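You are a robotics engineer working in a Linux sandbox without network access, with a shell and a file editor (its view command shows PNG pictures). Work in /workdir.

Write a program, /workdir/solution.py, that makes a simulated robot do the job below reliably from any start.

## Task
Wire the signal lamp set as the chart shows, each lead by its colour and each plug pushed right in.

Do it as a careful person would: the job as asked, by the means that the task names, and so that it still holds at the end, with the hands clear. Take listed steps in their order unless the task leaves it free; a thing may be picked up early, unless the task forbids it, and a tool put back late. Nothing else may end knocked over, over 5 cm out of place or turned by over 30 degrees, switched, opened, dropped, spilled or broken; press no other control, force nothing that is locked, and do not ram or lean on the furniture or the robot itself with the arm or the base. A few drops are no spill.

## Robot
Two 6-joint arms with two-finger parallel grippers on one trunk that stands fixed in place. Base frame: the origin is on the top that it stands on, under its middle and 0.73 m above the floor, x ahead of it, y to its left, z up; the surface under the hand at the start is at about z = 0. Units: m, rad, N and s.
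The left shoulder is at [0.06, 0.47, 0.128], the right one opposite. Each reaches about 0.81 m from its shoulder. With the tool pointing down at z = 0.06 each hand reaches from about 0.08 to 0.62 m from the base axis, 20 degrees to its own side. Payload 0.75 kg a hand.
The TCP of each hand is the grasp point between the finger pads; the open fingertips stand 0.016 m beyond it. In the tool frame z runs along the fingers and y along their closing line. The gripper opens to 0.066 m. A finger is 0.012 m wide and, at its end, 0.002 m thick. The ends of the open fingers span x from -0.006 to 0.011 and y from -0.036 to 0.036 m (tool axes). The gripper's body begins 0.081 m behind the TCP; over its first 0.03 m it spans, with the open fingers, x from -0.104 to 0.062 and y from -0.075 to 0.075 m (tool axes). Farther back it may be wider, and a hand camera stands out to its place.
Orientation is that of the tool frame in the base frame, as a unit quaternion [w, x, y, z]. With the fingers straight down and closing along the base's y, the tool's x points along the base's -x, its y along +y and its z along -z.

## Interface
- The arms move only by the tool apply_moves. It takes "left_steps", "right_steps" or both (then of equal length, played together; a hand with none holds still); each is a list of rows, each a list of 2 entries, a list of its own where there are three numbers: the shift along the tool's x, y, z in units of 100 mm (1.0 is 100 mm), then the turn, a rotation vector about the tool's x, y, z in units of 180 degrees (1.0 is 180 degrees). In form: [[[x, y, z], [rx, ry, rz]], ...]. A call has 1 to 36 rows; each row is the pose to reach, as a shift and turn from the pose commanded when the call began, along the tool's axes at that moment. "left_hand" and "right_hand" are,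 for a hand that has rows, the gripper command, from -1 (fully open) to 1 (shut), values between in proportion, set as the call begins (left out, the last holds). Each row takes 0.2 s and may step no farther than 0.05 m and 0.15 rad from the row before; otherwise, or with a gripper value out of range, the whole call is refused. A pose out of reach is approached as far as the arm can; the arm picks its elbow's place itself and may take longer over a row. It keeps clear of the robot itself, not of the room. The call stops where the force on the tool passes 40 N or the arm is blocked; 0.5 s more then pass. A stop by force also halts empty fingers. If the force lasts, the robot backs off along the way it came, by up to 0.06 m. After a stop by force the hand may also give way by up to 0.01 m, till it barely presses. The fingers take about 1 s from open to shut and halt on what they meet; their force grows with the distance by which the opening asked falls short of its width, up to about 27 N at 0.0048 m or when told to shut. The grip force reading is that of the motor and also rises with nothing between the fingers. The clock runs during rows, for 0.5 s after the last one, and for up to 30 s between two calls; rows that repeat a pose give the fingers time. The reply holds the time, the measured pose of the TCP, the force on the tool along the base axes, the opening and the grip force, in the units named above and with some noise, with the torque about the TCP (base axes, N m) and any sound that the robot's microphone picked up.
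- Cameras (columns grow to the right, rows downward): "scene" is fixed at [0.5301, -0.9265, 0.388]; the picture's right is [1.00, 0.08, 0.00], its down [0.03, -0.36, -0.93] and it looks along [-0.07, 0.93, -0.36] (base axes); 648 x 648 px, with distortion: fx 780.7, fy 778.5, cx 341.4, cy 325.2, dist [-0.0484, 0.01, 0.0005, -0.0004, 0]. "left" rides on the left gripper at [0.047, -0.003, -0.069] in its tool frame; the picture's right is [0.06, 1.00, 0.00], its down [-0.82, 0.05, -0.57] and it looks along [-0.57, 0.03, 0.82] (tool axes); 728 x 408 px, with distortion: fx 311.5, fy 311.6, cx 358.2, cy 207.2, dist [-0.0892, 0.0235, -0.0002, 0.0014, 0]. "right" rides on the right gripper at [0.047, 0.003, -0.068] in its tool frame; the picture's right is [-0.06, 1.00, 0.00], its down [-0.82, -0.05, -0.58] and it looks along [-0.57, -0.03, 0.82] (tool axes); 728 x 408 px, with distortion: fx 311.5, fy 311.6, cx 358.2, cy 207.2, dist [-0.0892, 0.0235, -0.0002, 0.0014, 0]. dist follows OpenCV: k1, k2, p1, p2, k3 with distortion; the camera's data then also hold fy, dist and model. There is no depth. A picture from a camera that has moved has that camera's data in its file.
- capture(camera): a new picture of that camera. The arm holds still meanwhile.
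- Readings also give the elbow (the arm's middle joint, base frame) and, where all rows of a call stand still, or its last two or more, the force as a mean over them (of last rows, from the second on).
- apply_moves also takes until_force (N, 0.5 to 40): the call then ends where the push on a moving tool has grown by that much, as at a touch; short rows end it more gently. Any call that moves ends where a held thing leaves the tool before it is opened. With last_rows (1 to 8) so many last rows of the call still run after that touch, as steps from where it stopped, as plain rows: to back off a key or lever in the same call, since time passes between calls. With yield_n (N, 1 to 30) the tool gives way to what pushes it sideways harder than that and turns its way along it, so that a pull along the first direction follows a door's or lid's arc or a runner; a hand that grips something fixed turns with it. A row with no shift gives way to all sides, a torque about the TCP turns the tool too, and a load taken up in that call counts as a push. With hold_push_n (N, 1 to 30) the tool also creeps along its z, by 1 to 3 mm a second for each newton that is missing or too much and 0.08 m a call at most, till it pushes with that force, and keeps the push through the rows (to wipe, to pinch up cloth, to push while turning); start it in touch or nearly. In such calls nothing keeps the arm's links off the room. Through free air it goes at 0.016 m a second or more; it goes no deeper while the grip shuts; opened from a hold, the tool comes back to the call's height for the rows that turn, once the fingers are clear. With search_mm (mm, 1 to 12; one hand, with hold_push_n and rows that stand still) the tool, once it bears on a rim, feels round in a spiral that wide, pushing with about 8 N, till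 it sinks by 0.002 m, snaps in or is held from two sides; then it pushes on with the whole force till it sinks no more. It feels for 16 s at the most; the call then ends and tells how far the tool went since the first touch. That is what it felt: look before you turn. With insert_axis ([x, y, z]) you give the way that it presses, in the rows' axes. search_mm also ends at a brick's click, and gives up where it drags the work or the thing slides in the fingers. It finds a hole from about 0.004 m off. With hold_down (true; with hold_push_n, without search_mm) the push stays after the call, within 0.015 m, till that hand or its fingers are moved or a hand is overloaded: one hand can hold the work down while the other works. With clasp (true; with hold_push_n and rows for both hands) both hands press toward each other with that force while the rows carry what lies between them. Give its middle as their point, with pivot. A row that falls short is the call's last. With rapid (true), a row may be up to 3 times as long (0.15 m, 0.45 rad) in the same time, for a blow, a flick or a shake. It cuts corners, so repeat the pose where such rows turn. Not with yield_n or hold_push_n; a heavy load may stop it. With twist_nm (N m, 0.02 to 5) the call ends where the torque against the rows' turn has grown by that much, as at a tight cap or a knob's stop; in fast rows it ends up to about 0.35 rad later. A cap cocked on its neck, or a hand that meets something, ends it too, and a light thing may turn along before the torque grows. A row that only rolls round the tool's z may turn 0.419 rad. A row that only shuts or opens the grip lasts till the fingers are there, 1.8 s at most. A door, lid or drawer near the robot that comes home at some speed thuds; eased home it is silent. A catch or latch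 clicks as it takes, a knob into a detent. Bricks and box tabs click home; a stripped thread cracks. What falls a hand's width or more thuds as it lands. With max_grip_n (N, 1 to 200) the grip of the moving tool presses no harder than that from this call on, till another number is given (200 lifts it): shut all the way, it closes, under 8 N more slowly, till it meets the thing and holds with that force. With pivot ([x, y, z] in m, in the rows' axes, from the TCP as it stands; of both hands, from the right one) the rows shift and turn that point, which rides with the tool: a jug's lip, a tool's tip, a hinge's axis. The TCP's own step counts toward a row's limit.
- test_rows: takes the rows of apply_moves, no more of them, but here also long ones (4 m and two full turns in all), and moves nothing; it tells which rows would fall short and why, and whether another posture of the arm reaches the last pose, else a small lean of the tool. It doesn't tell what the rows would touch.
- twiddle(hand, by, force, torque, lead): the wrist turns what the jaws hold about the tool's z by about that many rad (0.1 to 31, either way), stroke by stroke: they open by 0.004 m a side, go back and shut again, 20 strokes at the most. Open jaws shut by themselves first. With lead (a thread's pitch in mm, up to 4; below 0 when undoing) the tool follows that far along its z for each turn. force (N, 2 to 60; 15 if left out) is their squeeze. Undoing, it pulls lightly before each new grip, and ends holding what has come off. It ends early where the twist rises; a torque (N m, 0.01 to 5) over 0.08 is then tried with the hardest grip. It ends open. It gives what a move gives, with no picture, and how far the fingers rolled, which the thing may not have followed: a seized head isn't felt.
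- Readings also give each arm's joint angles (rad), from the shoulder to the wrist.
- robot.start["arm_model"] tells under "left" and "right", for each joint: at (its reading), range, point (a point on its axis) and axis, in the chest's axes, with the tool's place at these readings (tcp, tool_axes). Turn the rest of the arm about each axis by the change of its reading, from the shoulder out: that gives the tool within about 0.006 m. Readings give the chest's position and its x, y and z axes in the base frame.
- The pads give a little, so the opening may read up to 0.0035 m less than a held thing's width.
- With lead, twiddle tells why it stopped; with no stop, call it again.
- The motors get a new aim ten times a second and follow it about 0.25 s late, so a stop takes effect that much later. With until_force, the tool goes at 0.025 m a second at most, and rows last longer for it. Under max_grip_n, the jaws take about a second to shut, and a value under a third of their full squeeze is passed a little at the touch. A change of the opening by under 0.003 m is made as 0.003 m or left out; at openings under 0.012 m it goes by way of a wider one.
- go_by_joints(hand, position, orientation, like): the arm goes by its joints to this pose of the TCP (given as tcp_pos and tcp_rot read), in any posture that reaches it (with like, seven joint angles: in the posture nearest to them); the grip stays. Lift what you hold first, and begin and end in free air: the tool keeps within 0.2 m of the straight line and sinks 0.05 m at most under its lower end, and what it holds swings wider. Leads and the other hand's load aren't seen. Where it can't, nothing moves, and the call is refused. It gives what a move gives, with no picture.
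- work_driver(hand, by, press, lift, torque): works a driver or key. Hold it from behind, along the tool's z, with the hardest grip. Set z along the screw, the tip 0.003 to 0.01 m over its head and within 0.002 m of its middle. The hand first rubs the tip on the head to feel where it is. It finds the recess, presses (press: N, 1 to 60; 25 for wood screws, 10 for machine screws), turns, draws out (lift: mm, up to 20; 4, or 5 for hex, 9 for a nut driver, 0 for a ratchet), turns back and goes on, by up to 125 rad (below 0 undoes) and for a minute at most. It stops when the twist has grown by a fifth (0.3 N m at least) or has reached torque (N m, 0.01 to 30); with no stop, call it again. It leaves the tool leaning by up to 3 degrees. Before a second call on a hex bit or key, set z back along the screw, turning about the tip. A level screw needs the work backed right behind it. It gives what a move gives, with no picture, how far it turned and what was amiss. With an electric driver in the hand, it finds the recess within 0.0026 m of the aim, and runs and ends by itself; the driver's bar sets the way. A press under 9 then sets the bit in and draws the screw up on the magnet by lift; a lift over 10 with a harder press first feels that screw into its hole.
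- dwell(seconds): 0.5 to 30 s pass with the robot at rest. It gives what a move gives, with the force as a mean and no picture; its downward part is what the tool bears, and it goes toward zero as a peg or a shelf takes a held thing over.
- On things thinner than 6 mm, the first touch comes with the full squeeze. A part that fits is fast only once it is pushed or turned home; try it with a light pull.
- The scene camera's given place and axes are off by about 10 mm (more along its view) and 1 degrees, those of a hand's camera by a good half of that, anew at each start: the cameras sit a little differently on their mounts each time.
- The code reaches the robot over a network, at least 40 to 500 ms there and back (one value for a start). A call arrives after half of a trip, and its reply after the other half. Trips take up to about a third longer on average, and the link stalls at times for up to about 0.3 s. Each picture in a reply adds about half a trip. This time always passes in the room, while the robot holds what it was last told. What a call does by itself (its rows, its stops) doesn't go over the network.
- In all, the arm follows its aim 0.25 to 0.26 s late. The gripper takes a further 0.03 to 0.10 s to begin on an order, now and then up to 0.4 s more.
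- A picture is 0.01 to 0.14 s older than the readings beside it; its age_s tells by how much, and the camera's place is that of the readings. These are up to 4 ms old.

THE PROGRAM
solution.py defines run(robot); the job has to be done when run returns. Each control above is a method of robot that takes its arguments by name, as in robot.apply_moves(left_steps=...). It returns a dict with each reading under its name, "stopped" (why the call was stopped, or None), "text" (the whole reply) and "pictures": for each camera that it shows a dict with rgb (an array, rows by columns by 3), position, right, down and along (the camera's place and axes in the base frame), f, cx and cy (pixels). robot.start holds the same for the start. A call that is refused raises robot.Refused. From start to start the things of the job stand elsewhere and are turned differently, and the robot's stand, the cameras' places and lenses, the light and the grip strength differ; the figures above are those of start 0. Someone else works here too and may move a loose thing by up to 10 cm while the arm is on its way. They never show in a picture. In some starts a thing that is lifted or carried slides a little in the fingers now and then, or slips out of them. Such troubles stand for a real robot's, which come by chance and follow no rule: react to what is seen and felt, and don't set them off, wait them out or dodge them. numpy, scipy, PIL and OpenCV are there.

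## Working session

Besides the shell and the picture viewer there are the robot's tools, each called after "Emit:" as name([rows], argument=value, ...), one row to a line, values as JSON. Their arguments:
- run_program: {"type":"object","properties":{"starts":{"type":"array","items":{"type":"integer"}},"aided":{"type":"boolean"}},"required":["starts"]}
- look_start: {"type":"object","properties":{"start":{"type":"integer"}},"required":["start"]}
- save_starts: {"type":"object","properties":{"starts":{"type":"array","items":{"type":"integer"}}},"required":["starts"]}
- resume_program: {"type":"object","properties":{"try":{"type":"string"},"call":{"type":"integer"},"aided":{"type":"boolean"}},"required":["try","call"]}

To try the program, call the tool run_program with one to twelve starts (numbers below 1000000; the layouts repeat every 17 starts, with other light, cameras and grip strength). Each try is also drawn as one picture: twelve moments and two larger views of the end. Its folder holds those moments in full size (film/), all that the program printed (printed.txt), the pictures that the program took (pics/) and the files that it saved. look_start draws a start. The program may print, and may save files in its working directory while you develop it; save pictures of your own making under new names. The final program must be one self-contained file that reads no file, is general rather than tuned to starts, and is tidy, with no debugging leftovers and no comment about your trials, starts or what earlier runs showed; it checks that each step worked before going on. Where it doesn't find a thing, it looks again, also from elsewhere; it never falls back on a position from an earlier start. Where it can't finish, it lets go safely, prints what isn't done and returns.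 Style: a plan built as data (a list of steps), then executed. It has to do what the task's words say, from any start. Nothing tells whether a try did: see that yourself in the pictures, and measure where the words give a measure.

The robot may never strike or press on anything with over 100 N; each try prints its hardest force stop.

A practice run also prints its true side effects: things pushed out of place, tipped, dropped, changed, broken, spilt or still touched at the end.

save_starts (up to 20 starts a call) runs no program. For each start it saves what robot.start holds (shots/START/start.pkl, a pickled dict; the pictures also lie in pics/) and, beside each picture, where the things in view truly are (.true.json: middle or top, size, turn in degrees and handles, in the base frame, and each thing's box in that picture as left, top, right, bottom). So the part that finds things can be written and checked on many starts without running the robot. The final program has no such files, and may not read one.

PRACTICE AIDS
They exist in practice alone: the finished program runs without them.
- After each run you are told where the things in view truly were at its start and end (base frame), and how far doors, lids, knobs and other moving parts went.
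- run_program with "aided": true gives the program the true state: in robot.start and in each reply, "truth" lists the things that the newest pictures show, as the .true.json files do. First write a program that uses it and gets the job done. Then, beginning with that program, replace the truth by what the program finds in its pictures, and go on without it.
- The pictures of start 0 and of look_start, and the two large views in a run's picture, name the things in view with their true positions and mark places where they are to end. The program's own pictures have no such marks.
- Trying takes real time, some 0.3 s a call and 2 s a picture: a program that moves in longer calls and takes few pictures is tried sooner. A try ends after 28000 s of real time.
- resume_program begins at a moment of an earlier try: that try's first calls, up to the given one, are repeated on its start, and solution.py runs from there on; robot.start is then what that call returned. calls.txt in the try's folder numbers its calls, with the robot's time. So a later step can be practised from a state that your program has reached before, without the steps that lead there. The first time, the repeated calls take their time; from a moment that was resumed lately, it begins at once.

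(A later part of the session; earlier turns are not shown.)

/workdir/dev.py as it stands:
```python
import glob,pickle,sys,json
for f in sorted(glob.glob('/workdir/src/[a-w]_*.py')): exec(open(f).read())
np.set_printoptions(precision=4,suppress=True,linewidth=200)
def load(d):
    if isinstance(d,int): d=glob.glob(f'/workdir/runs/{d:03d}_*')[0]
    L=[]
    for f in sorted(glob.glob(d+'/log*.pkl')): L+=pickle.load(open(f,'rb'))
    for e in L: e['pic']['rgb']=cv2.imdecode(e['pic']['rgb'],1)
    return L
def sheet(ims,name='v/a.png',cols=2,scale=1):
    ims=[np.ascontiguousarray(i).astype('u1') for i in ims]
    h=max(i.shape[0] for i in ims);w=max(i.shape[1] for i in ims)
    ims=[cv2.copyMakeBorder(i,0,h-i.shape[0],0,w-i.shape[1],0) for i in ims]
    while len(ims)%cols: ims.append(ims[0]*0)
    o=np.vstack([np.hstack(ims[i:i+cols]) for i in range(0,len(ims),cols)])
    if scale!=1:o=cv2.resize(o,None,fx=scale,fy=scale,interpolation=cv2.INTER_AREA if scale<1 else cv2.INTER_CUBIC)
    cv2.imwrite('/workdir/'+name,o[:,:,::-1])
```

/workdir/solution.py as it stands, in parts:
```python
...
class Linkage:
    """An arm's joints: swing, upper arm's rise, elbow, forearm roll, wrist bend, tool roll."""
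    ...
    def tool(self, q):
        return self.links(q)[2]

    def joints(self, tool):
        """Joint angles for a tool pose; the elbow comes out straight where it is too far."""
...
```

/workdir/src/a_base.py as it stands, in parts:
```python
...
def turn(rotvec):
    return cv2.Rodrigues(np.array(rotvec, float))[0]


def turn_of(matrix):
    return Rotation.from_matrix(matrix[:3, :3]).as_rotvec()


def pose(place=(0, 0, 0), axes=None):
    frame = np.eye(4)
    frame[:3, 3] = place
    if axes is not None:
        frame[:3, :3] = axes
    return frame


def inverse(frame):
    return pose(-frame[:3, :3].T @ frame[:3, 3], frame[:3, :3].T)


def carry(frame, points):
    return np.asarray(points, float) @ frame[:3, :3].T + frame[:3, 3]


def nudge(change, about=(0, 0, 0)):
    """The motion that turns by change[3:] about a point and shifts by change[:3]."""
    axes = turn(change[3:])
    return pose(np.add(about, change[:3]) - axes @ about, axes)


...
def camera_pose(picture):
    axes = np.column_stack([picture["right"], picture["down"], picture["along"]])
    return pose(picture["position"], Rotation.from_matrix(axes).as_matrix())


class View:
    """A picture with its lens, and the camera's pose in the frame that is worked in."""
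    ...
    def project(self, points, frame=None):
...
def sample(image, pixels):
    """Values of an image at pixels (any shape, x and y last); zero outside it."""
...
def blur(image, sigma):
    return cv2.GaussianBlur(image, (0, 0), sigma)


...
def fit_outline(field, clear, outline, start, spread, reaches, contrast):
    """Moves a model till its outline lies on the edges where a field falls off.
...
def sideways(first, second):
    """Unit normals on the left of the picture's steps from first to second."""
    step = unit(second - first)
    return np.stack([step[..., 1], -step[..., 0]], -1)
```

Emit:
run_program(starts=[1,3,7,16], aided=true)

```text
start 1: the program ran to its end; ended at 111 s after 64 calls; force stops 0; side effects: none; picture: runs/003_start1/film.png
truly, at the start (base frame, m): red lead middle [0.382, -0.283, 0.012]; red plug middle [0.493, -0.322, 0.015], turned 84.0 degrees; red plug middle [0.499, -0.267, 0.015], turned 84.0 degrees; yellow lead middle [0.468, 0.352, 0.012]; yellow plug middle [0.579, 0.312, 0.015], turned 84.0 degrees; yellow plug middle [0.585, 0.368, 0.015], turned 84.0 degrees; blue lead middle [0.395, -0.395, 0.012]; blue plug middle [0.507, -0.434, 0.015], turned 84.0 degrees; blue plug middle [0.512, -0.379, 0.015], turned 84.0 degrees; black lead middle [0.432, 0.245, 0.012]; black plug middle [0.543, 0.205, 0.015], turned 84.0 degrees; black plug middle [0.549, 0.261, 0.015], turned 84.0 degrees; signal lamp set middle [0.401, -0.018, 0.049], turned 84.0 degrees; wiring chart middle [0.158, -0.084, 0.133], turned 86.0 degrees; signal project board middle [0.485, -0.027, 0.005], turned 84.0 degrees
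truly, at the end (base frame, m): red lead middle [0.382, -0.283, 0.012]; red plug middle [0.493, -0.322, 0.015], turned 84.0 degrees; red plug middle [0.499, -0.267, 0.015], turned 84.0 degrees; yellow lead middle [0.468, 0.352, 0.012]; yellow plug middle [0.579, 0.312, 0.015], turned 84.0 degrees; yellow plug middle [0.585, 0.368, 0.015], turned 84.0 degrees; blue lead middle [0.395, -0.395, 0.012]; blue plug middle [0.507, -0.434, 0.015], turned 84.0 degrees; blue plug middle [0.512, -0.379, 0.015], turned 84.0 degrees; black lead middle [0.432, 0.245, 0.012]; black plug middle [0.543, 0.205, 0.015], turned 84.0 degrees; black plug middle [0.549, 0.261, 0.015], turned 84.0 degrees; wiring chart middle [0.158, -0.084, 0.133], turned 86.0 degrees
UNREACHABLE [-25.  14.   0.  -5. 103.  70.]
skip left 0.08 0.2 0.2

start 3: the program ran to its end; ended at 66 s after 58 calls; force stops 0; side effects: none; picture: runs/003_start3/film.png
truly, at the start (base frame, m): red lead middle [0.482, -0.221, 0.012]; red plug middle [0.6, -0.233, 0.015], turned 98.0 degrees; red plug middle [0.592, -0.177, 0.015], turned 98.0 degrees; yellow lead middle [0.411, 0.415, 0.012]; yellow plug middle [0.529, 0.404, 0.015], turned 98.0 degrees; yellow plug middle [0.521, 0.459, 0.015], turned 98.0 degrees; blue lead middle [0.522, -0.327, 0.012]; blue plug middle [0.64, -0.338, 0.015], turned 98.0 degrees; blue plug middle [0.632, -0.283, 0.015], turned 98.0 degrees; black lead middle [0.402, 0.303, 0.012]; black plug middle [0.52, 0.291, 0.015], turned 98.0 degrees; black plug middle [0.512, 0.346, 0.015], turned 98.0 degrees; wiring chart middle [0.17, 0.117, 0.133], turned 91.0 degrees; signal lamp set middle [0.436, 0.04, 0.049], turned 98.0 degrees; signal project board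 middle [0.52, 0.052, 0.005], turned 98.0 degrees
truly, at the end (base frame, m): red lead middle [0.482, -0.221, 0.012]; red plug middle [0.6, -0.233, 0.015], turned 98.0 degrees; red plug middle [0.592, -0.177, 0.015], turned 98.0 degrees; yellow lead middle [0.411, 0.415, 0.012]; yellow plug middle [0.529, 0.404, 0.015], turned 98.0 degrees; yellow plug middle [0.521, 0.459, 0.015], turned 98.0 degrees; blue lead middle [0.522, -0.327, 0.012]; blue plug middle [0.64, -0.338, 0.015], turned 98.0 degrees; blue plug middle [0.632, -0.283, 0.015], turned 98.0 degrees; black lead middle [0.402, 0.303, 0.012]; black plug middle [0.52, 0.291, 0.015], turned 98.0 degrees; black plug middle [0.512, 0.346, 0.015], turned 98.0 degrees; wiring chart middle [0.17, 0.117, 0.133], turned 91.0 degrees; signal lamp set middle [0.436, 0.04, 0.049], turned 98.0 degrees
UNREACHABLE [ 26.  13.   0.   5. 102. -71.]
skip right 0.06 0.2 0.22
skip right 0.06 0.14 0.15
skip right 0.07 0.14 0.14
skip right 0.08 0.2 0.2

start 7: the program ran to its end; ended at 77 s after 58 calls; force stops 0; side effects: none; picture: runs/003_start7/film.png
truly, at the start (base frame, m): red lead middle [0.477, -0.214, 0.012]; red plug middle [0.595, -0.222, 0.015], turned 100.0 degrees; red plug middle [0.585, -0.167, 0.015], turned 100.0 degrees; yellow lead middle [0.388, 0.42, 0.012]; yellow plug middle [0.506, 0.412, 0.015], turned 100.0 degrees; yellow plug middle [0.497, 0.467, 0.015], turned 100.0 degrees; blue lead middle [0.52, -0.318, 0.012]; blue plug middle [0.638, -0.326, 0.015], turned 100.0 degrees; blue plug middle [0.628, -0.271, 0.015], turned 100.0 degrees; black lead middle [0.382, 0.307, 0.012]; black plug middle [0.5, 0.299, 0.015], turned 100.0 degrees; black plug middle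 [0.491, 0.354, 0.015], turned 100.0 degrees; wiring chart middle [0.164, 0.09, 0.133], turned 102.0 degrees; signal lamp set middle [0.423, 0.046, 0.049], turned 100.0 degrees; signal project board middle [0.507, 0.06, 0.005], turned 100.0 degrees
truly, at the end (base frame, m): red lead middle [0.477, -0.214, 0.012]; red plug middle [0.595, -0.222, 0.015], turned 100.0 degrees; red plug middle [0.585, -0.167, 0.015], turned 100.0 degrees; yellow lead middle [0.388, 0.42, 0.012]; yellow plug middle [0.506, 0.412, 0.015], turned 100.0 degrees; yellow plug middle [0.497, 0.467, 0.015], turned 100.0 degrees; blue lead middle [0.52, -0.318, 0.012]; blue plug middle [0.638, -0.326, 0.015], turned 100.0 degrees; blue plug middle [0.628, -0.271, 0.015], turned 100.0 degrees; black lead middle [0.382, 0.307, 0.012]; black plug middle [0.5, 0.299, 0.015], turned 100.0 degrees; black plug middle [0.491, 0.354, 0.015], turned 100.0 degrees; wiring chart middle [0.164, 0.09, 0.133], turned 102.0 degrees; signal lamp set middle [0.423, 0.046, 0.049], turned 100.0 degrees; signal project board middle [0.507, 0.06, 0.005], turned 100.0 degrees
UNREACHABLE [ 27.  13.   0.   5. 102. -72.]
skip right 0.06 0.2 0.22
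skip right 0.06 0.14 0.15
skip right 0.07 0.14 0.14
skip right 0.08 0.2 0.2

start 16: the program ran to its end; ended at 78 s after 66 calls; force stops 0; side effects: none; picture: runs/003_start16/film.png
truly, at the start (base frame, m): red lead middle [0.431, -0.283, 0.012]; red plug middle [0.547, -0.303, 0.015], turned 94.0 degrees; red plug middle [0.543, -0.247, 0.015], turned 94.0 degrees; yellow lead middle [0.405, 0.357, 0.012]; yellow plug middle [0.522, 0.337, 0.015], turned 94.0 degrees; yellow plug middle [0.518, 0.393, 0.015], turned 94.0 degrees; blue lead middle [0.463, -0.391, 0.012]; blue plug middle [0.58, -0.411, 0.015], turned 94.0 degrees; blue plug middle [0.576, -0.355, 0.015], turned 94.0 degrees; black lead middle [0.388, 0.245, 0.012]; black plug middle [0.505, 0.225, 0.015], turned 94.0 degrees; black plug middle [0.501, 0.281, 0.015], turned 94.0 degrees; wiring chart middle [0.18, 0.005, 0.133], turned 95.0 degrees; signal lamp set middle [0.403, -0.019, 0.049], turned 94.0 degrees; signal project board middle [0.488, -0.013, 0.005], turned 94.0 degrees
truly, at the end (base frame, m): red lead middle [0.431, -0.283, 0.012]; red plug middle [0.547, -0.303, 0.015], turned 94.0 degrees; red plug middle [0.543, -0.247, 0.015], turned 94.0 degrees; yellow lead middle [0.405, 0.357, 0.012]; yellow plug middle [0.522, 0.337, 0.015], turned 94.0 degrees; yellow plug middle [0.518, 0.393, 0.015], turned 94.0 degrees; blue lead middle [0.463, -0.391, 0.012]; blue plug middle [0.58, -0.411, 0.015], turned 94.0 degrees; blue plug middle [0.576, -0.355, 0.015], turned 94.0 degrees; black lead middle [0.388, 0.245, 0.012]; black plug middle [0.505, 0.225, 0.015], turned 94.0 degrees; black plug middle [0.501, 0.281, 0.015], turned 94.0 degrees
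```

```bash
cd /workdir; python3 -c "
from dev import *
L=load('runs/003_start16')
sheet([e['pic']['rgb'] for e in L if e['cam']=='right'],cols=3,scale=.72)
"
```

```text
(no output)
```

View /workdir/v/a.png

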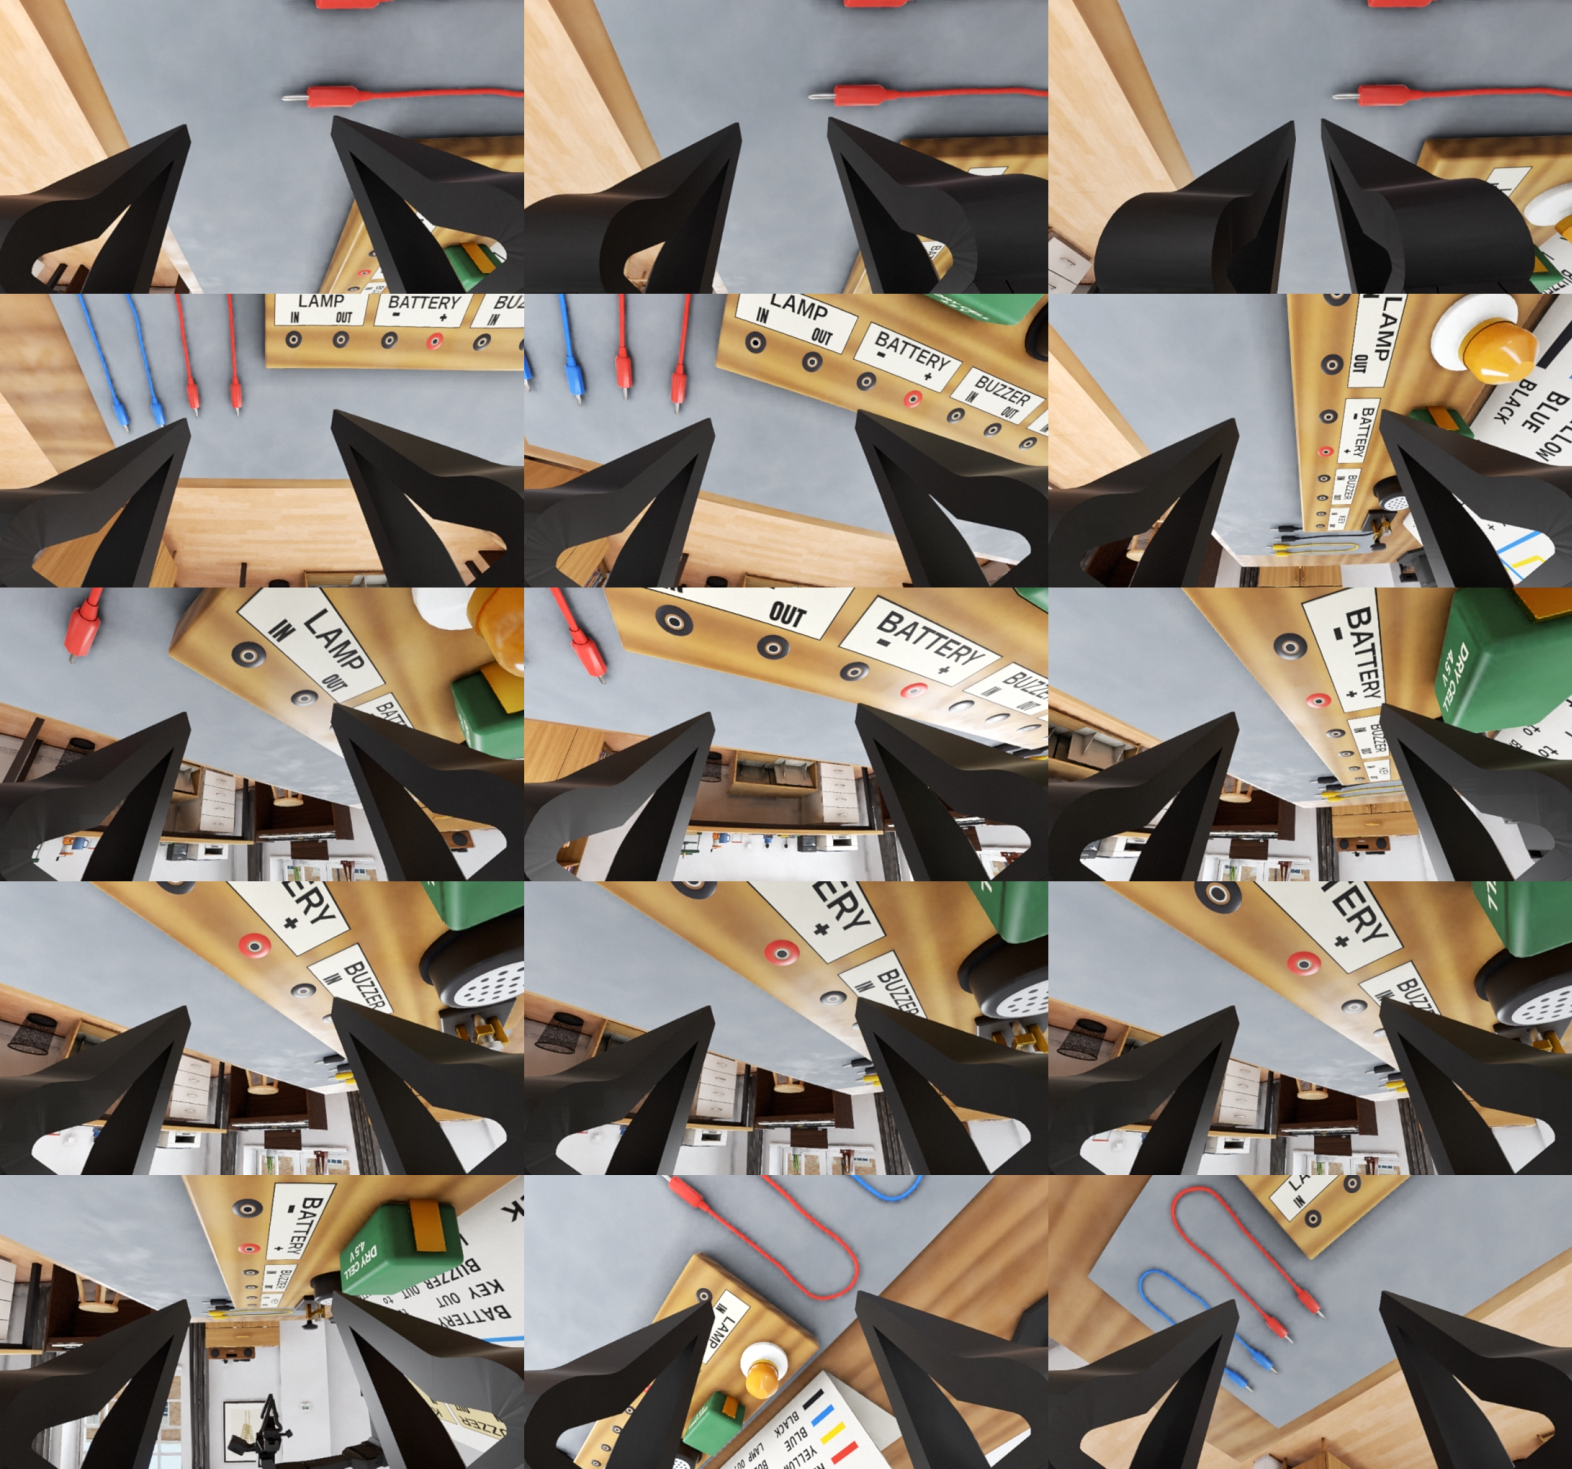

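```bash
cd /workdir; cat > fing.py <<'E'
from dev import *
def corners(sh,w):
    xt,xb,y0,th,x0,y1,x4,y4=sh
    return np.array([[x0,y1,-.006],[xt,th,.016],[xt,0,.016],[xb,0,.016],[x4,y4,-.025]])+[0,w/2+y0,0]
def outline(view,M,sh,w):
    P=[];N=[]
    c=corners(sh,w)
    for sg in(1,-1):
        for i,n in((0,10),(2,6),(3,12)):
            t=np.linspace(.1,.9,n)[:,None]
            a,b=c[i]*[1,sg,1],c[i+1]*[1,sg,1]
            p=view.project(a+t*(b-a),M);p2=view.project(a+(t+.01)*(b-a),M)
            P.append(p);N.append(-sg*sideways(p,p2))
    return np.vstack(P),np.vstack(N)
sets=[]
for st in(1,3,7,16):
    L=load(f'runs/003_start{st}')
    for h in('left','right'):
        E=[e for e in L if e['cam']==h and e['tag']=='fing']
        sets.append((f'{st}{h}',E[0]['given'],[(View(e['pic']),e['width']) for e in E]))
for st in range(17):
    if st in(1,3,7,16):continue
    s=pickle.load(open(f'shots/{st}/start.pkl','rb'))
    for h in('left','right'):
        w,x,y,z=s[h+'_tcp_rot'];T=pose(s[h+'_tcp_pos'],Rotation.from_quat([x,y,z,w]).as_matrix())
        sets.append((f'{st}{h}',inverse(T)@camera_pose(s['pictures'][h]),[(View(s['pictures'][h]),s[h+'_grip_width'])]))
sh=np.array([.008,-.0015,0,.002,.012,.014,-.01,0])
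X=[]
for n,G,V in sets:
    v,w=V[0];g=blur(np.log(v.rgb.max(2)+20),2)
    best=[]
    c=corners(sh,w)
    p0,n0=outline(v,G,sh,w)
    P3=np.vstack([(c[i]+np.linspace(.1,.9,k)[:,None]*(c[i+1]-c[i]))*[1,sg,1] for sg in(1,-1) for i,k in((0,10),(2,6),(3,12))])
    D=np.stack(np.meshgrid(np.arange(-.016,.0161,.001),np.arange(-.016,.0161,.001),np.arange(-.026,.026,.002)),-1).reshape(-1,3)@G[:3,:3].T
    p=v.project(P3[None]-D[:,None],G)
    sc=np.clip(sample(g,p+5*n0)-sample(g,p-5*n0),-.6,.6).mean(1)
    X.append(np.r_[D[sc.argmax()]@G[:3,:3],0,0,0])
X=np.array(X)
sig=np.array([.004,.004,.008,.008,.008,.008])
for reach in(10,6,3,2,2):
    obs=[]
    for k,(n,G,V) in enumerate(sets):
        for v,w in V:
            g=blur(v.rgb.max(2),.8)
            p,nn=outline(v,G@nudge(X[k]),sh,w);o=np.arange(-reach,reach+.01,.1)
            pr=p[:,None]+o[:,None]*nn[:,None]
            d=sample(g,pr+nn[:,None])-sample(g,pr-nn[:,None])
            obs.append((k,v,w,p+o[d.argmax(1)][:,None]*nn,nn,(d.max(1)>20)&(p[:,1]<400)))
    def res(z):
        s_=z[:8];x=z[8:].reshape(-1,6)
        return np.concatenate([(((outline(v,sets[k][1]@nudge(x[k]),s_,w)[0]-e)*nn).sum(1)*ok)/.3 for k,v,w,e,nn,ok in obs]+[(x/sig).ravel()*.7])
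    S=np.zeros((len(obs)*56+X.size,8+X.size),bool);S[:len(obs)*56,:8]=1
    for i,o in enumerate(obs):S[i*56:i*56+56,8+o[0]*6:14+o[0]*6]=1
    S[len(obs)*56:,8:]=np.eye(X.size)
    r=least_squares(res,np.r_[sh,X.ravel()],loss='soft_l1',f_scale=2,x_scale=.003,jac_sparsity=S,max_nfev=25,tr_options=dict(atol=1e-12,btol=1e-12,maxiter=3000))
    sh=r.x[:8];X=r.x[8:].reshape(-1,6);print(reach,sh*1000,np.median(abs(r.fun))*.3)
print((X[:8]*[1e3,1e3,1e3,57,57,57]).round(2));print(X.mean(0)*1e3,X.std(0)*1e3,[w for v,w in sets[0][2]])
ims=[]
for k,v,w,e,nn,ok in obs[9:12]+obs[24:25]:
    im=v.rgb.astype('u1').copy()
    for p in outline(v,sets[k][1]@nudge(X[k]),sh,w)[0]:cv2.circle(im,tuple(p.round().astype(int)),1,(0,255,0),-1)
    ims.append(im)
sheet(ims)
E
time python3 fing.py
```

```text
10 [  8.3803  -1.5798  -0.0684   1.5957  12.9802  10.5228 -15.2823   3.4754] 0.19498085036065327
6 [  8.3731  -1.5532  -0.0696   1.7528  12.8177  11.2418 -16.3676   4.1339] 0.17269642483433278
3 [  8.3796  -1.5704  -0.074    1.6534  12.7378  11.4114 -16.4737   4.1656] 0.1802893089063006
2 [  8.3953  -1.5593  -0.0695   1.6472  12.7318  11.4385 -16.4616   4.1568] 0.18075230926029678
2 [  8.3937  -1.5708  -0.0722   1.6247  12.7241  11.4465 -16.4744   4.1636] 0.1885357597358362
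[[ 2.67 -0.73  6.3  -0.13  0.31 -0.05]
 [ 2.55  5.45  9.66  0.21  0.    0.14]
 [-3.49  0.31 -9.24 -0.07  0.15 -0.27]
 [-1.36  3.94  2.03 -0.39 -0.36  0.01]
 [-0.93  3.5  -1.41  0.4   0.5   0.28]
 [ 2.33 -4.64 -3.71  0.09 -0.32  0.72]
 [ 0.85 -3.    0.87  0.19  0.53 -0.12]
 [ 0.03 -3.36 -9.38  0.16  0.07  0.1 ]]
[ 0.2921 -0.239   0.8331 -0.7373  1.3273 -0.0533] [2.9875 3.2311 7.3518 4.6985 8.5629 6.3507] [0.066, 0.04, 0.012]
real	0m26.693s
user	0m26.493s
sys	0m0.652s
```

```bash
cd /workdir; cat > src/b_see.py <<'E'

# ------------------------------------------------------- seeing the fingers

# One finger's outline (tool axes, y from its pad): back, tip's outer and inner corners, pad.
FINGER = np.array([[0.0127, 0.0114, -0.006], [0.0084, 0.0016, 0.016], [0.0084, 0.0, 0.016],
                   [-0.0016, 0.0, 0.016], [-0.0165, 0.0041, -0.025]])


def grid(*ranges):
    return np.stack(np.meshgrid(*ranges, indexing="ij"), -1).reshape(-1, len(ranges))


def span(half, step):
    count = int(round(half / step))
    return np.arange(-count, count + 1) * step


def finger_edges(width):
    """Points on both fingers' outlines, and for each a point a little farther round."""
    corners = FINGER + [0, width / 2, 0]
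    points, onward = [], []
    for side in (1, -1):
        for index, count in ((0, 10), (2, 8), (3, 12)):
            first, second = corners[index:index + 2] * [1, side, 1]
            share = np.linspace(0.1, 0.9, count)[:, None]
            points.append(first + share * (second - first))
            onward.append(first + (share - 0.01 * side) * (second - first))
    return np.vstack(points), np.vstack(onward)


def fit_mount(view, given, width):
    """The hand camera's pose in the tool, from its view of the fingers, and the share that fits."""
    points, onward = finger_edges(width)

    def outline(change):
        frame = given @ nudge(change)
        pixels = view.project(points, frame)
        return pixels, sideways(pixels, view.project(onward, frame))

    light = view.rgb.max(axis=2)
    shade = blur(np.log(light + 20), 2)
    shifts = grid(span(0.016, 0.001), span(0.016, 0.001), span(0.028, 0.002))
    pixels = view.project(points - (shifts @ given[:3, :3].T)[:, None], given)
    normals = outline(np.zeros(6))[1]
    steps = sample(shade, pixels + 5 * normals) - sample(shade, pixels - 5 * normals)
    shift = shifts[np.clip(steps, -0.6, 0.6).mean(axis=1).argmax()]
    dark = -blur(light, 0.8)
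    change, seen, fits = fit_outline(lambda probes: sample(dark, probes), view.clear, outline,
                                     [*shift, 0, 0, 0], [0.02] * 6, (8, 5, 3, 2, 2), 15)
    return given @ nudge(change), np.sum(fits & seen) / max(np.sum(seen), 30)


def hide_fingers(view, mount, width):
    """Marks the pixels that the hand's own fingers cover."""
    back = FINGER[1] + 1.6 * (FINGER[0] - FINGER[1])
    pad = FINGER[3] + 1.6 * (FINGER[4] - FINGER[3])
    corners = np.vstack([back, FINGER, pad]) + [0, width / 2, 0]
    covered = np.zeros(view.clear.shape, np.uint8)
    for side in (1, -1):
        pixels = view.project(corners * [1, side, 1], mount)
        far = view.centre[0] + 900 * side
        rim = np.vstack([pixels, [pixels[-1, 0], 900], [far, 900], [far, pixels[0, 1] - 60]])
        cv2.fillPoly(covered, [np.round(rim).astype(np.int32)], 1)
    view.clear = 1 - cv2.dilate(covered, np.ones((3, 3), np.uint8)).astype(np.float32)


# ----------------------------------------------------------- seeing the set
# The set's frame: origin on the table under its middle, x toward the sockets, y along their row.

BOARD_Z = 0.009
SET_Z = 0.039
SET_HALF = np.array([0.08, 0.2])
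LABEL_Y = (np.arange(4) - 1.5) * 0.098
LABEL_X, LABEL_HALF = 0.022, np.array([0.0145, 0.0435])
SOCKETS = np.array([[0.05, y + side * 0.024, SET_Z] for y in LABEL_Y for side in (-1, 1)])
RING = 0.0085


def face_edges():
    """Points on the labels' and socket rings' edges, points farther round, and colour weights."""
    points, onward, weights = [], [], []
    for y in LABEL_Y:
        corners = [LABEL_X, y] + LABEL_HALF * [[1, 1], [1, -1], [-1, -1], [-1, 1], [1, 1]]
        for first, second, count in zip(corners, corners[1:], (14, 6, 14, 6)):
            for share in np.linspace(0.08, 0.92, count):
                points.append([*(first + share * (second - first)), SET_Z])
                onward.append([*(first + (share + 0.01) * (second - first)), SET_Z])
                weights.append([0, 0, 1])
    for socket in SOCKETS:
        for a in np.linspace(0, 2 * np.pi, 16, endpoint=False):
            points.append(socket + RING * np.array([np.cos(a), np.sin(a), 0]))
            onward.append(socket + RING * np.array([np.cos(a - 0.02), np.sin(a - 0.02), 0]))
            weights.append([0, -1.3, 0.4])
    return np.array(points), np.array(onward), np.array(weights)


def face_pattern():
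    """Points on and round the set's face, clear of its edges, and whether each is bare wood."""
    points = grid(np.arange(-0.002, 0.095, 0.0047), span(0.21, 0.007))
    label = np.min([np.max(np.abs(points - [LABEL_X, y]) - LABEL_HALF, axis=1) for y in LABEL_Y], axis=0)
    ring = np.min(np.linalg.norm(points[:, None] - SOCKETS[:, :2], axis=2), axis=1) - RING
    inside = -np.max(np.abs(points) - SET_HALF, axis=1)
    wood = np.min([label, ring, inside], axis=0)
    keep = np.abs(wood) > 0.001
    return np.column_stack([points[keep], np.full(keep.sum(), SET_Z)]), wood[keep] > 0


FACE_EDGES = face_edges()
FACE_PATTERN = face_pattern()


def woodiness(view):
    soft = blur(view.rgb, 1.0)
    return np.clip((soft[..., 1] - soft[..., 2]) / (soft[..., 1] + soft[..., 2] + 30), -0.05, 0.25)


def match_face(view, frames):
    """For each candidate pose of the set, how well the picture bears out its pattern."""
    points, wood = FACE_PATTERN
    image = np.dstack([woodiness(view), view.clear])
    scores = []
    for part in np.array_split(np.asarray(frames), -(-len(frames) // 400)):
        placed = np.einsum("nij,pj->npi", part[:, :3, :3], points) + part[:, None, :3, 3]
        value, weight = np.moveaxis(sample(image, view.project(placed)), -1, 0)
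        total = weight.sum(axis=1, keepdims=True) + 1e-6
        a = value - (value * weight).sum(axis=1, keepdims=True) / total
        b = wood - (wood * weight).sum(axis=1, keepdims=True) / total
        spread = np.sqrt((weight * a * a).sum(axis=1) * (weight * b * b).sum(axis=1))
        scores.append((weight * a * b).sum(axis=1) / (spread + 2.0))
    return np.concatenate(scores)


def fit_face(view, set_frame, reach=0.02):
    """The camera's pose as the set's labels and sockets show it, or None where they don't.

    The view's own pose is the first guess, good to about the reach (m).
    """
    points, onward, weights = FACE_EDGES
    points, onward = carry(set_frame, points), carry(set_frame, onward)
    shown = sample(view.clear, view.project(points)) > 0.5
    if shown.sum() < 25:
        return None
    nearness = shown / np.sum((points - view.frame[:3, 3]) ** 2, axis=1)
    pivot = nearness @ points / nearness.sum()
    motions = [nudge([x, y, 0, 0, 0, a], pivot)
               for x, y, a in grid(span(reach, 0.003), span(reach, 0.003), span(3 * reach, 0.03))]
    first = inverse(motions[match_face(view, [m @ set_frame for m in motions]).argmax()]) @ view.frame

    def outline(change):
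        frame = nudge(change, pivot) @ first
        pixels = view.project(points, frame)
        return pixels, sideways(pixels, view.project(onward, frame))

    soft = blur(view.rgb, 0.7)
    change, seen, fits = fit_outline(
        lambda probes: np.einsum("npc,nc->np", sample(soft, probes), weights), view.clear, outline,
        np.zeros(6), [reach / 2] * 3 + [2.5 * reach] * 3, (8, 6, 4, 3, 2, 1.5, 1.5), 18)
    near = seen & (np.linalg.norm(points - first[:3, 3], axis=1) < 1.6 * np.linalg.norm(pivot - first[:3, 3]))
    view.quality = (np.sum(fits & near), np.sum(near))
    if np.sum(fits & near) < max(25, 0.45 * np.sum(near)):
        return None
    return nudge(change, pivot) @ first

E
cat > t_face.py <<'E'
from dev import *
import time
D=[];ims=[]
for st in(1,3,7,16):
    L=load(f'runs/003_start{st}')
    T=json.load(open(f'shots/{st}/pics/000_scene.true.json'))['things']
    c=[x for x in T if x['name']=='signal lamp set'][0]['centre']
    b=np.mean([x['centre'] for x in T if x['name']=='blue plug'],0);y=np.mean([x['centre'] for x in T if x['name']=='yellow plug'],0)
    yaw=np.arctan2(*(y-b)[[1,0]])-np.pi/2-0.005/0.75
    F=pose([*c[:2],0],turn([0,0,yaw]))
    for h in('left','right'):
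        E=[e for e in L if e['cam']==h]
        t=time.time();M,q=fit_mount(View(E[0]['pic']),E[0]['given'],E[0]['width']);print(st,h,(inverse(E[0]['given'])@M)[:3,3]*1e3,q,time.time()-t)
        for e in E[3:]:
            rd=camera_pose(e['pic'])@inverse(e['given'])
            v=View(e['pic'],rd@M);hide_fingers(v,M,e['width']);v.quality=None
            t=time.time();C=fit_face(v,F,.03)
            if C is None: print('fail',v.quality);continue
            tr=C@inverse(M)
            if st in(1,16):print(v.quality,(tr[:3,3]-rd[:3,3]).round(4)*1e3,np.degrees(turn_of(tr@inverse(rd))).round(1),(rd[:3,3]-e['read'][:3,3]).round(4)*1e3,round(time.time()-t,1))
            D.append((st,h,rd,tr,e['force'],e['cmd'],e['read'],e['q']))
            im=v.rgb.copy();im[v.clear<.5,0]+=50;im=im.clip(0,255).astype('u1')
            for p in v.project(carry(F,FACE_EDGES[0]),C):cv2.circle(im,tuple(p.clip(-9,999).round().astype(int)),1,(0,255,0),-1)
            ims.append(im[:260])
pickle.dump(D,open('face.pkl','wb'))
sheet(ims[-10:-4])
E
python3 t_face.py | sed 's/np.int64//g'
```

```text
1 left [ 2.3286 -0.4482  6.1314] 1.0 0.3512396812438965
((127), (127)) [0.2 0.9 3.5] [-0.6  0.7  1.3] [-0.8  0.6  2. ] 0.7
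((193), (193)) [0.6 1.5 2.9] [-0.8  0.9  1.3] [ 0.2 -0.1  0.2] 0.7
((203), (203)) [1.  1.4 4.3] [-0.8  1.5  1.3] [0.1 0.3 0. ] 0.7
((75), (76)) [0.6 2.3 2.5] [-1.4  0.7  1.6] [-0.1  0.7 -0.1] 0.7
((103), (105)) [0.5 2.8 0.8] [-1.4 -0.1  1.8] [0.4 0.6 0.3] 0.7
((114), (114)) [1.1 1.9 3.3] [-1.1  1.2  1.6] [-0.4 -0.3  0. ] 0.7
((76), (76)) [1.1 2.7 2.5] [-1.   1.2  1.5] [ 0.1 -0.1  0.4] 0.7
((70), (74)) [1.5 2.6 2.4] [-1.1  1.3  1.5] [-0.1  0.1 -0.2] 0.7
((69), (74)) [1.2 2.5 2.3] [-1.1  1.3  1.5] [-0.1  0.5 -0.1] 0.7
((148), (150)) [2.4 3.5 6.3] [-1.1  1.4  1. ] [-0.3 -0.2  0.2] 0.7
((45), (45)) [-0.9 -0.2  5.7] [0.1 1.1 1.8] [0.5 1.1 0. ] 0.7
1 right [2.7146 5.6261 9.5429] 1.0 0.3079540729522705
((92), (97)) [ 4.3 -3.4  2.6] [-3.3  0.2 -0.3] [ 0.3 -0.2  0.3] 0.7
((123), (132)) [ 4.4 -3.3  2. ] [-3.1  0.3  0.1] [0.2 0.3 0.4] 0.7
((208), (211)) [ 2.1 -3.2 -0.2] [-3.1  1.   0.8] [0.1 0.1 0. ] 0.7
((50), (57)) [ 0.3  0.5 -1.2] [-2.5  0.6  1.7] [0.2 0.1 0. ] 0.7
fail ((21), (76))
((118), (130)) [-1.6  0.  -1.9] [-2.5  0.1  1.7] [-0.2 -0.2  0.2] 0.7
((50), (65)) [ 1.3 -0.5 -0.2] [-2.4 -0.2  1.1] [0.9 0.1 0.1] 0.7
((50), (63)) [ 0.6 -0.2 -0.4] [-2.4 -0.3  1.2] [0.5 0.1 0.2] 0.7
fail ((14), (56))
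((164), (181)) [-6.9  0.5 -1.5] [-2.1  0.5  3.2] [-0.3  0.6  0.4] 0.7
((71), (94)) [  4.1 -12.    4.8] [-0.8 -0.  -0.1] [-0.3  0.2  0.4] 0.7
fail ((24), (24))
3 left [-3.732   0.5033 -9.4911] 1.0 0.3105182647705078
3 right [-1.0792  4.4316  1.779 ] 0.9833333333333333 0.326261043548584
7 left [-1.0235  3.6745 -1.5651] 1.0 0.331895112991333
7 right [ 2.5468 -4.4772 -3.8286] 0.9833333333333333 0.3105647563934326
fail ((24), (105))
fail ((41), (108))
16 left [ 0.627  -2.8483  0.5959] 1.0 0.3318345546722412
((131), (131)) [-0.9  3.8  2.6] [0.1 1.1 4.2] [-0.2 -0.3  0.1] 0.7
((197), (197)) [-0.6  4.6  3.4] [0.1 1.6 4.4] [ 0.2 -0.3 -0.4] 0.7
((206), (206)) [0.5 4.3 2.5] [-0.1  3.1  4.2] [-0.   0.  -0.2] 0.7
((83), (83)) [0.1 6.1 0.2] [-1.5  2.5  4.3] [ 0.1 -0.   0. ] 0.8
((111), (116)) [ 0.4  7.3 -1.1] [-1.8  0.7  4.5] [0.2 0.2 0.1] 0.8
((118), (118)) [1.2 6.2 0.6] [-0.7  3.5  4.2] [-0.4 -0.4  0. ] 0.8
((91), (91)) [ 0.8  7.  -1.1] [-1.3  2.6  3.9] [ 0.3 -0.5  0.3] 0.8
((81), (83)) [ 1.4  6.8 -0.4] [-1.2  2.7  4.1] [ 0.3  0.  -0.1] 0.8
((81), (82)) [ 1.4  6.3 -0.7] [-1.2  2.6  4.1] [-0.1  0.2  0.3] 0.8
((155), (155)) [1.8 4.6 4. ] [-0.6  4.6  2.5] [-0.5 -0.3  0.2] 0.8
((44), (44)) [-4.4  3.2  4.2] [ 0.3 -0.   4.8] [-0.   0.5  0.2] 0.8
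((46), (46)) [0.4 0.1 5.5] [1.5 2.1 4.2] [0.1 0.1 0.1] 0.8
16 right [ 0.6476 -3.15   -9.6228] 1.0 0.33579492568969727
((145), (152)) [-1.7  0.9  3.4] [-1.8 -2.   2.2] [-0.1  0.1  0.1] 0.8
((196), (204)) [0.3 1.5 3.2] [-1.7 -1.2  2.4] [0.1 0.2 0.2] 0.8
((206), (212)) [-0.1  1.1  0.6] [-2.2 -1.1  2.8] [0.2 0.1 0.1] 0.8
((73), (79)) [-2.5  4.   1.5] [-2.5 -1.6  3.9] [-0.3  0.   0.3] 0.8
((124), (138)) [-2.5  5.3  3.4] [-1.9 -3.   3.7] [0.2 0.2 0.1] 0.8
((113), (126)) [-3.6  2.8  0. ] [-1.9 -2.6  3.5] [-0.1  0.2  0.5] 0.8
((74), (89)) [-3.8  4.1  2.2] [-2.1 -2.1  3.6] [0.7 0.  0.3] 0.8
((68), (80)) [-3.   4.4  2.7] [-1.9 -2.3  3.4] [-0.   0.4  0.1] 0.8
fail ((23), (84))
((161), (175)) [-5.5  1.6 -2.2] [-2.1 -2.7  3.5] [-0.7  0.3  0.4] 0.8
((33), (33)) [ 1.5 -2.7  5.7] [-1.2 -1.1  2.7] [-0.4 -0.1 -0.1] 0.7
((47), (47)) [ 7.5  1.6 -0.1] [-1.9  1.3  2.1] [ 0.4  0.2 -0. ] 0.7
```

View /workdir/v/a.png

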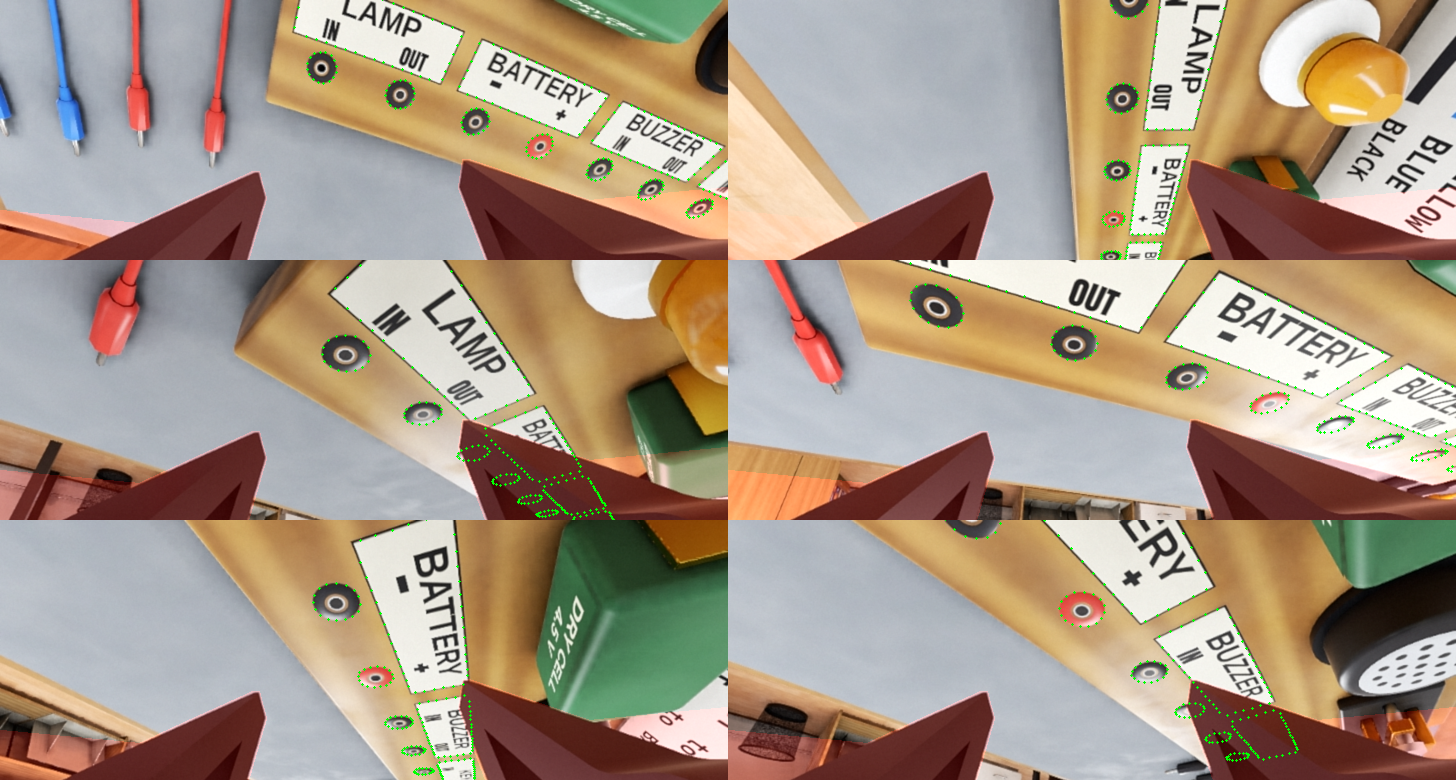

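```bash
cd /workdir
cat > t_kin.py <<'E'
from dev import *
D=pickle.load(open('face.pkl','rb'))
s=pickle.load(open('shots/3/start.pkl','rb'))
for mode in('j','j+t','j+t+b','j+t+b+g','tool+b'):
  print(mode)
  for st in(1,3,7,16):
    for h in('left','right'):
        L=Linkage(s['arm_model'][h],np.array(s['chest position']))
        E=[d for d in D if d[0]==st and d[1]==h]
        def model(x,rd):
            q=L.joints(rd);T=L.tool(q+x[:6]*('j' in mode))
            if 't' in mode:T=T@nudge([*x[6:9],*(x[15:18]*('tool' in mode))])
            if 'b' in mode:T=pose(x[9:12])@T
            if 'g' in mode:
                T=T@nudge([0,0,0,*(x[12]*np.cross([0,0,1],T[2,:3]))],[0,0,-.2])
            return T
        def err(x):
            o=[]
            for d in E:
                T=model(x,d[6]);o.append(np.r_[(d[3][:3,3]-T[:3,3])*1e3,np.degrees(turn_of(d[3]@inverse(T)))])
            return np.array(o)
        sg=np.r_[[.03]*6,[.01]*6,[.03]*6]
        r=least_squares(lambda x:np.r_[(err(x)*[1,1,1,3,3,3]).ravel(),x/sg],np.zeros(18),loss='soft_l1',x_scale=.01)
        print(st,h[0],abs(err(r.x)).mean(0).round(2),np.degrees(r.x[:6]).round(1),(r.x[6:13]*1e3).round(0))
E
python3 t_kin.py
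```

```text
j
1 l [0.52 0.53 0.94 0.27 0.25 0.11] [ 0.5  0.3 -0.1 -1.   0.5 -1.1] [0. 0. 0. 0. 0. 0. 0.]
1 r [1.55 1.7  0.34 0.4  0.25 0.18] [ 0.5 -0.8 -1.7 -2.5  2.5  0.4] [0. 0. 0. 0. 0. 0. 0.]
3 l [1.27 0.75 0.81 0.29 0.45 0.15] [ 0.1 -0.4 -1.   0.9  1.8 -1.3] [0. 0. 0. 0. 0. 0. 0.]
3 r [0.69 0.52 1.18 0.23 0.39 0.19] [ 0.4  0.9  1.3 -0.7 -1.5  1. ] [0. 0. 0. 0. 0. 0. 0.]
7 l [1.44 0.7  0.95 0.38 0.48 0.13] [-0.3 -0.  -0.4  0.9  0.7  0.6] [0. 0. 0. 0. 0. 0. 0.]
7 r [3.61 3.08 5.42 0.92 1.31 0.49] [ 0.1  1.4  1.7  0.3 -1.6  2.2] [0. 0. 0. 0. 0. 0. 0.]
16 l [0.87 1.09 1.05 0.24 0.39 0.12] [ 0.7  0.2  0.  -0.8  1.2 -3.7] [0. 0. 0. 0. 0. 0. 0.]
16 r [1.41 0.72 0.57 0.21 0.6  0.11] [ 1.1  0.1 -0.4 -2.5  0.3 -1.6] [0. 0. 0. 0. 0. 0. 0.]
j+t
1 l [0.36 0.36 0.91 0.29 0.24 0.1 ] [ 0.5  0.  -0.3 -1.   0.5 -1.1] [ 0. -0. -2.  0.  0.  0.  0.]
1 r [0.96 1.03 0.45 0.46 0.19 0.19] [ 0.2 -1.1 -1.7 -2.5  2.3  0.2] [-1.  2. -3.  0.  0.  0.  0.]
3 l [0.74 0.55 0.81 0.33 0.4  0.16] [ 0.1 -0.8 -1.1  0.8  1.7 -1.2] [-1. -0. -4.  0.  0.  0.  0.]
3 r [0.82 0.54 1.08 0.22 0.37 0.18] [ 0.3  0.7  1.1 -0.7 -1.5  1. ] [ 1.  0. -0.  0.  0.  0.  0.]
7 l [0.65 0.74 0.88 0.34 0.47 0.1 ] [-0.2 -0.5 -0.6  0.9  0.5  0.7] [-1. -1. -4.  0.  0.  0.  0.]
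7 r [2.78 3.35 5.11 0.95 1.24 0.53] [ 0.4  2.5  2.2  0.2 -1.3  2.4] [-1. -1.  7.  0.  0.  0.  0.]
16 l [0.59 0.66 0.73 0.25 0.38 0.12] [ 0.7 -0.3 -0.4 -0.8  1.2 -3.7] [ 0. -0. -3.  0.  0.  0.  0.]
16 r [1.29 0.49 0.55 0.24 0.57 0.13] [ 0.9 -0.2 -0.7 -2.4  0.4 -1.8] [ 0.  2. -1.  0.  0.  0.  0.]
j+t+b
1 l [0.33 0.35 0.92 0.26 0.25 0.08] [ 0.4  0.3 -0.2 -1.   0.7 -1.2] [ 0. -0. -3.  1.  0. -3.  0.]
1 r [0.65 0.72 0.31 0.36 0.19 0.15] [ 0.8 -0.  -0.2 -2.5  2.   0.7] [ 0.  4.  2.  9. -2.  3.  0.]
3 l [0.64 0.43 0.82 0.29 0.42 0.13] [-0.3 -0.  -0.1  0.9  1.5 -1.6] [-1. -0. -3.  5.  0. -1.  0.]
3 r [0.45 0.41 1.03 0.22 0.29 0.13] [-0.3  0.3  0.  -0.5 -1.   0.2] [-1.  1. -1. -7.  2. -4.  0.]
7 l [0.67 0.69 0.87 0.35 0.48 0.08] [-0.2 -0.4 -0.3  0.9  0.4  0.8] [-0. -1. -3.  0. -1.  2.  0.]
7 r [3.12 2.19 5.15 0.96 0.93 0.52] [-1.2  0.6 -1.   0.2 -0.5  0.7] [  2.  -3.   8. -18.   6.  -1.   0.]
16 l [0.66 0.47 0.77 0.21 0.37 0.1 ] [ 0.4  0.1  0.3 -0.8  1.  -4. ] [ 1.  0. -2.  3.  0.  1.  0.]
16 r [1.31 0.45 0.56 0.22 0.58 0.11] [ 1.   0.1 -0.4 -2.4  0.4 -1.7] [-0.  2. -1.  2. -1. -0.  0.]
j+t+b+g
1 l [0.28 0.31 0.89 0.22 0.19 0.08] [ 0.4  0.1 -0.  -0.8  0.6 -1.2] [ 0.  0. -5.  1. -1. -2. 18.]
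1 r [0.64 0.72 0.3  0.37 0.17 0.16] [ 0.8 -0.  -0.2 -2.5  1.9  0.7] [ 0.  4.  1.  9. -2.  3.  3.]
3 l [0.6  0.4  0.79 0.35 0.33 0.12] [-0.3 -0.2  0.2  1.   1.3 -1.6] [-1. -0. -5.  5. -0. -0. 18.]
3 r [0.45 0.38 0.99 0.23 0.31 0.14] [-0.3  0.2  0.2 -0.5 -1.   0.3] [-1.  1. -3. -6.  2. -4.  9.]
7 l [0.67 0.63 0.82 0.39 0.35 0.06] [-0.2 -0.6  0.1  1.1  0.2  0.7] [-0. -1. -5.  1. -2.  2. 22.]
7 r [3.14 2.08 5.17 0.96 0.89 0.53] [-1.2  0.7 -1.1  0.2 -0.4  0.7] [  2.  -3.   9. -19.   6.  -1. -12.]
16 l [0.71 0.41 0.7  0.23 0.28 0.1 ] [ 0.4 -0.   0.5 -0.7  0.9 -4. ] [ 1.  0. -4.  4. -0.  2. 14.]
16 r [1.31 0.45 0.56 0.22 0.58 0.11] [ 1.   0.1 -0.4 -2.4  0.4 -1.7] [-0.  2. -1.  2. -1. -0.  0.]
tool+b
1 l [0.62 0.48 1.32 0.3  0.41 0.27] [0. 0. 0. 0. 0. 0.] [ 0.  1. -1.  1.  1.  2. -0.]
1 r [2.32 1.8  1.4  0.92 0.96 1.05] [0. 0. 0. 0. 0. 0.] [ 3.  6.  6.  6. -4.  7. -0.]
3 l [0.96 0.92 1.67 0.76 0.73 0.47] [0. 0. 0. 0. 0. 0.] [-0. -1. -0.  1.  3.  0. -0.]
3 r [0.84 0.48 0.56 0.62 0.51 0.2 ] [0. 0. 0. 0. 0. 0.] [-2.  2. -5.  0. -0. -3. -0.]
7 l [0.94 0.92 0.91 0.53 0.48 0.37] [0. 0. 0. 0. 0. 0.] [ 0. -2. -3.  2.  0. -0. -0.]
7 r [2.55 2.42 5.49 1.48 1.16 0.56] [0. 0. 0. 0. 0. 0.] [-2. -2.  4. -7. -1.  7. -0.]
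16 l [1.37 1.08 1.53 0.47 0.61 0.3 ] [0. 0. 0. 0. 0. 0.] [ 2.  1. -1.  2.  3.  2. -0.]
16 r [1.98 1.19 1.68 0.89 0.91 1.1 ] [0. 0. 0. 0. 0. 0.] [ 0.  4.  2.  0.  1.  4. -0.]
```

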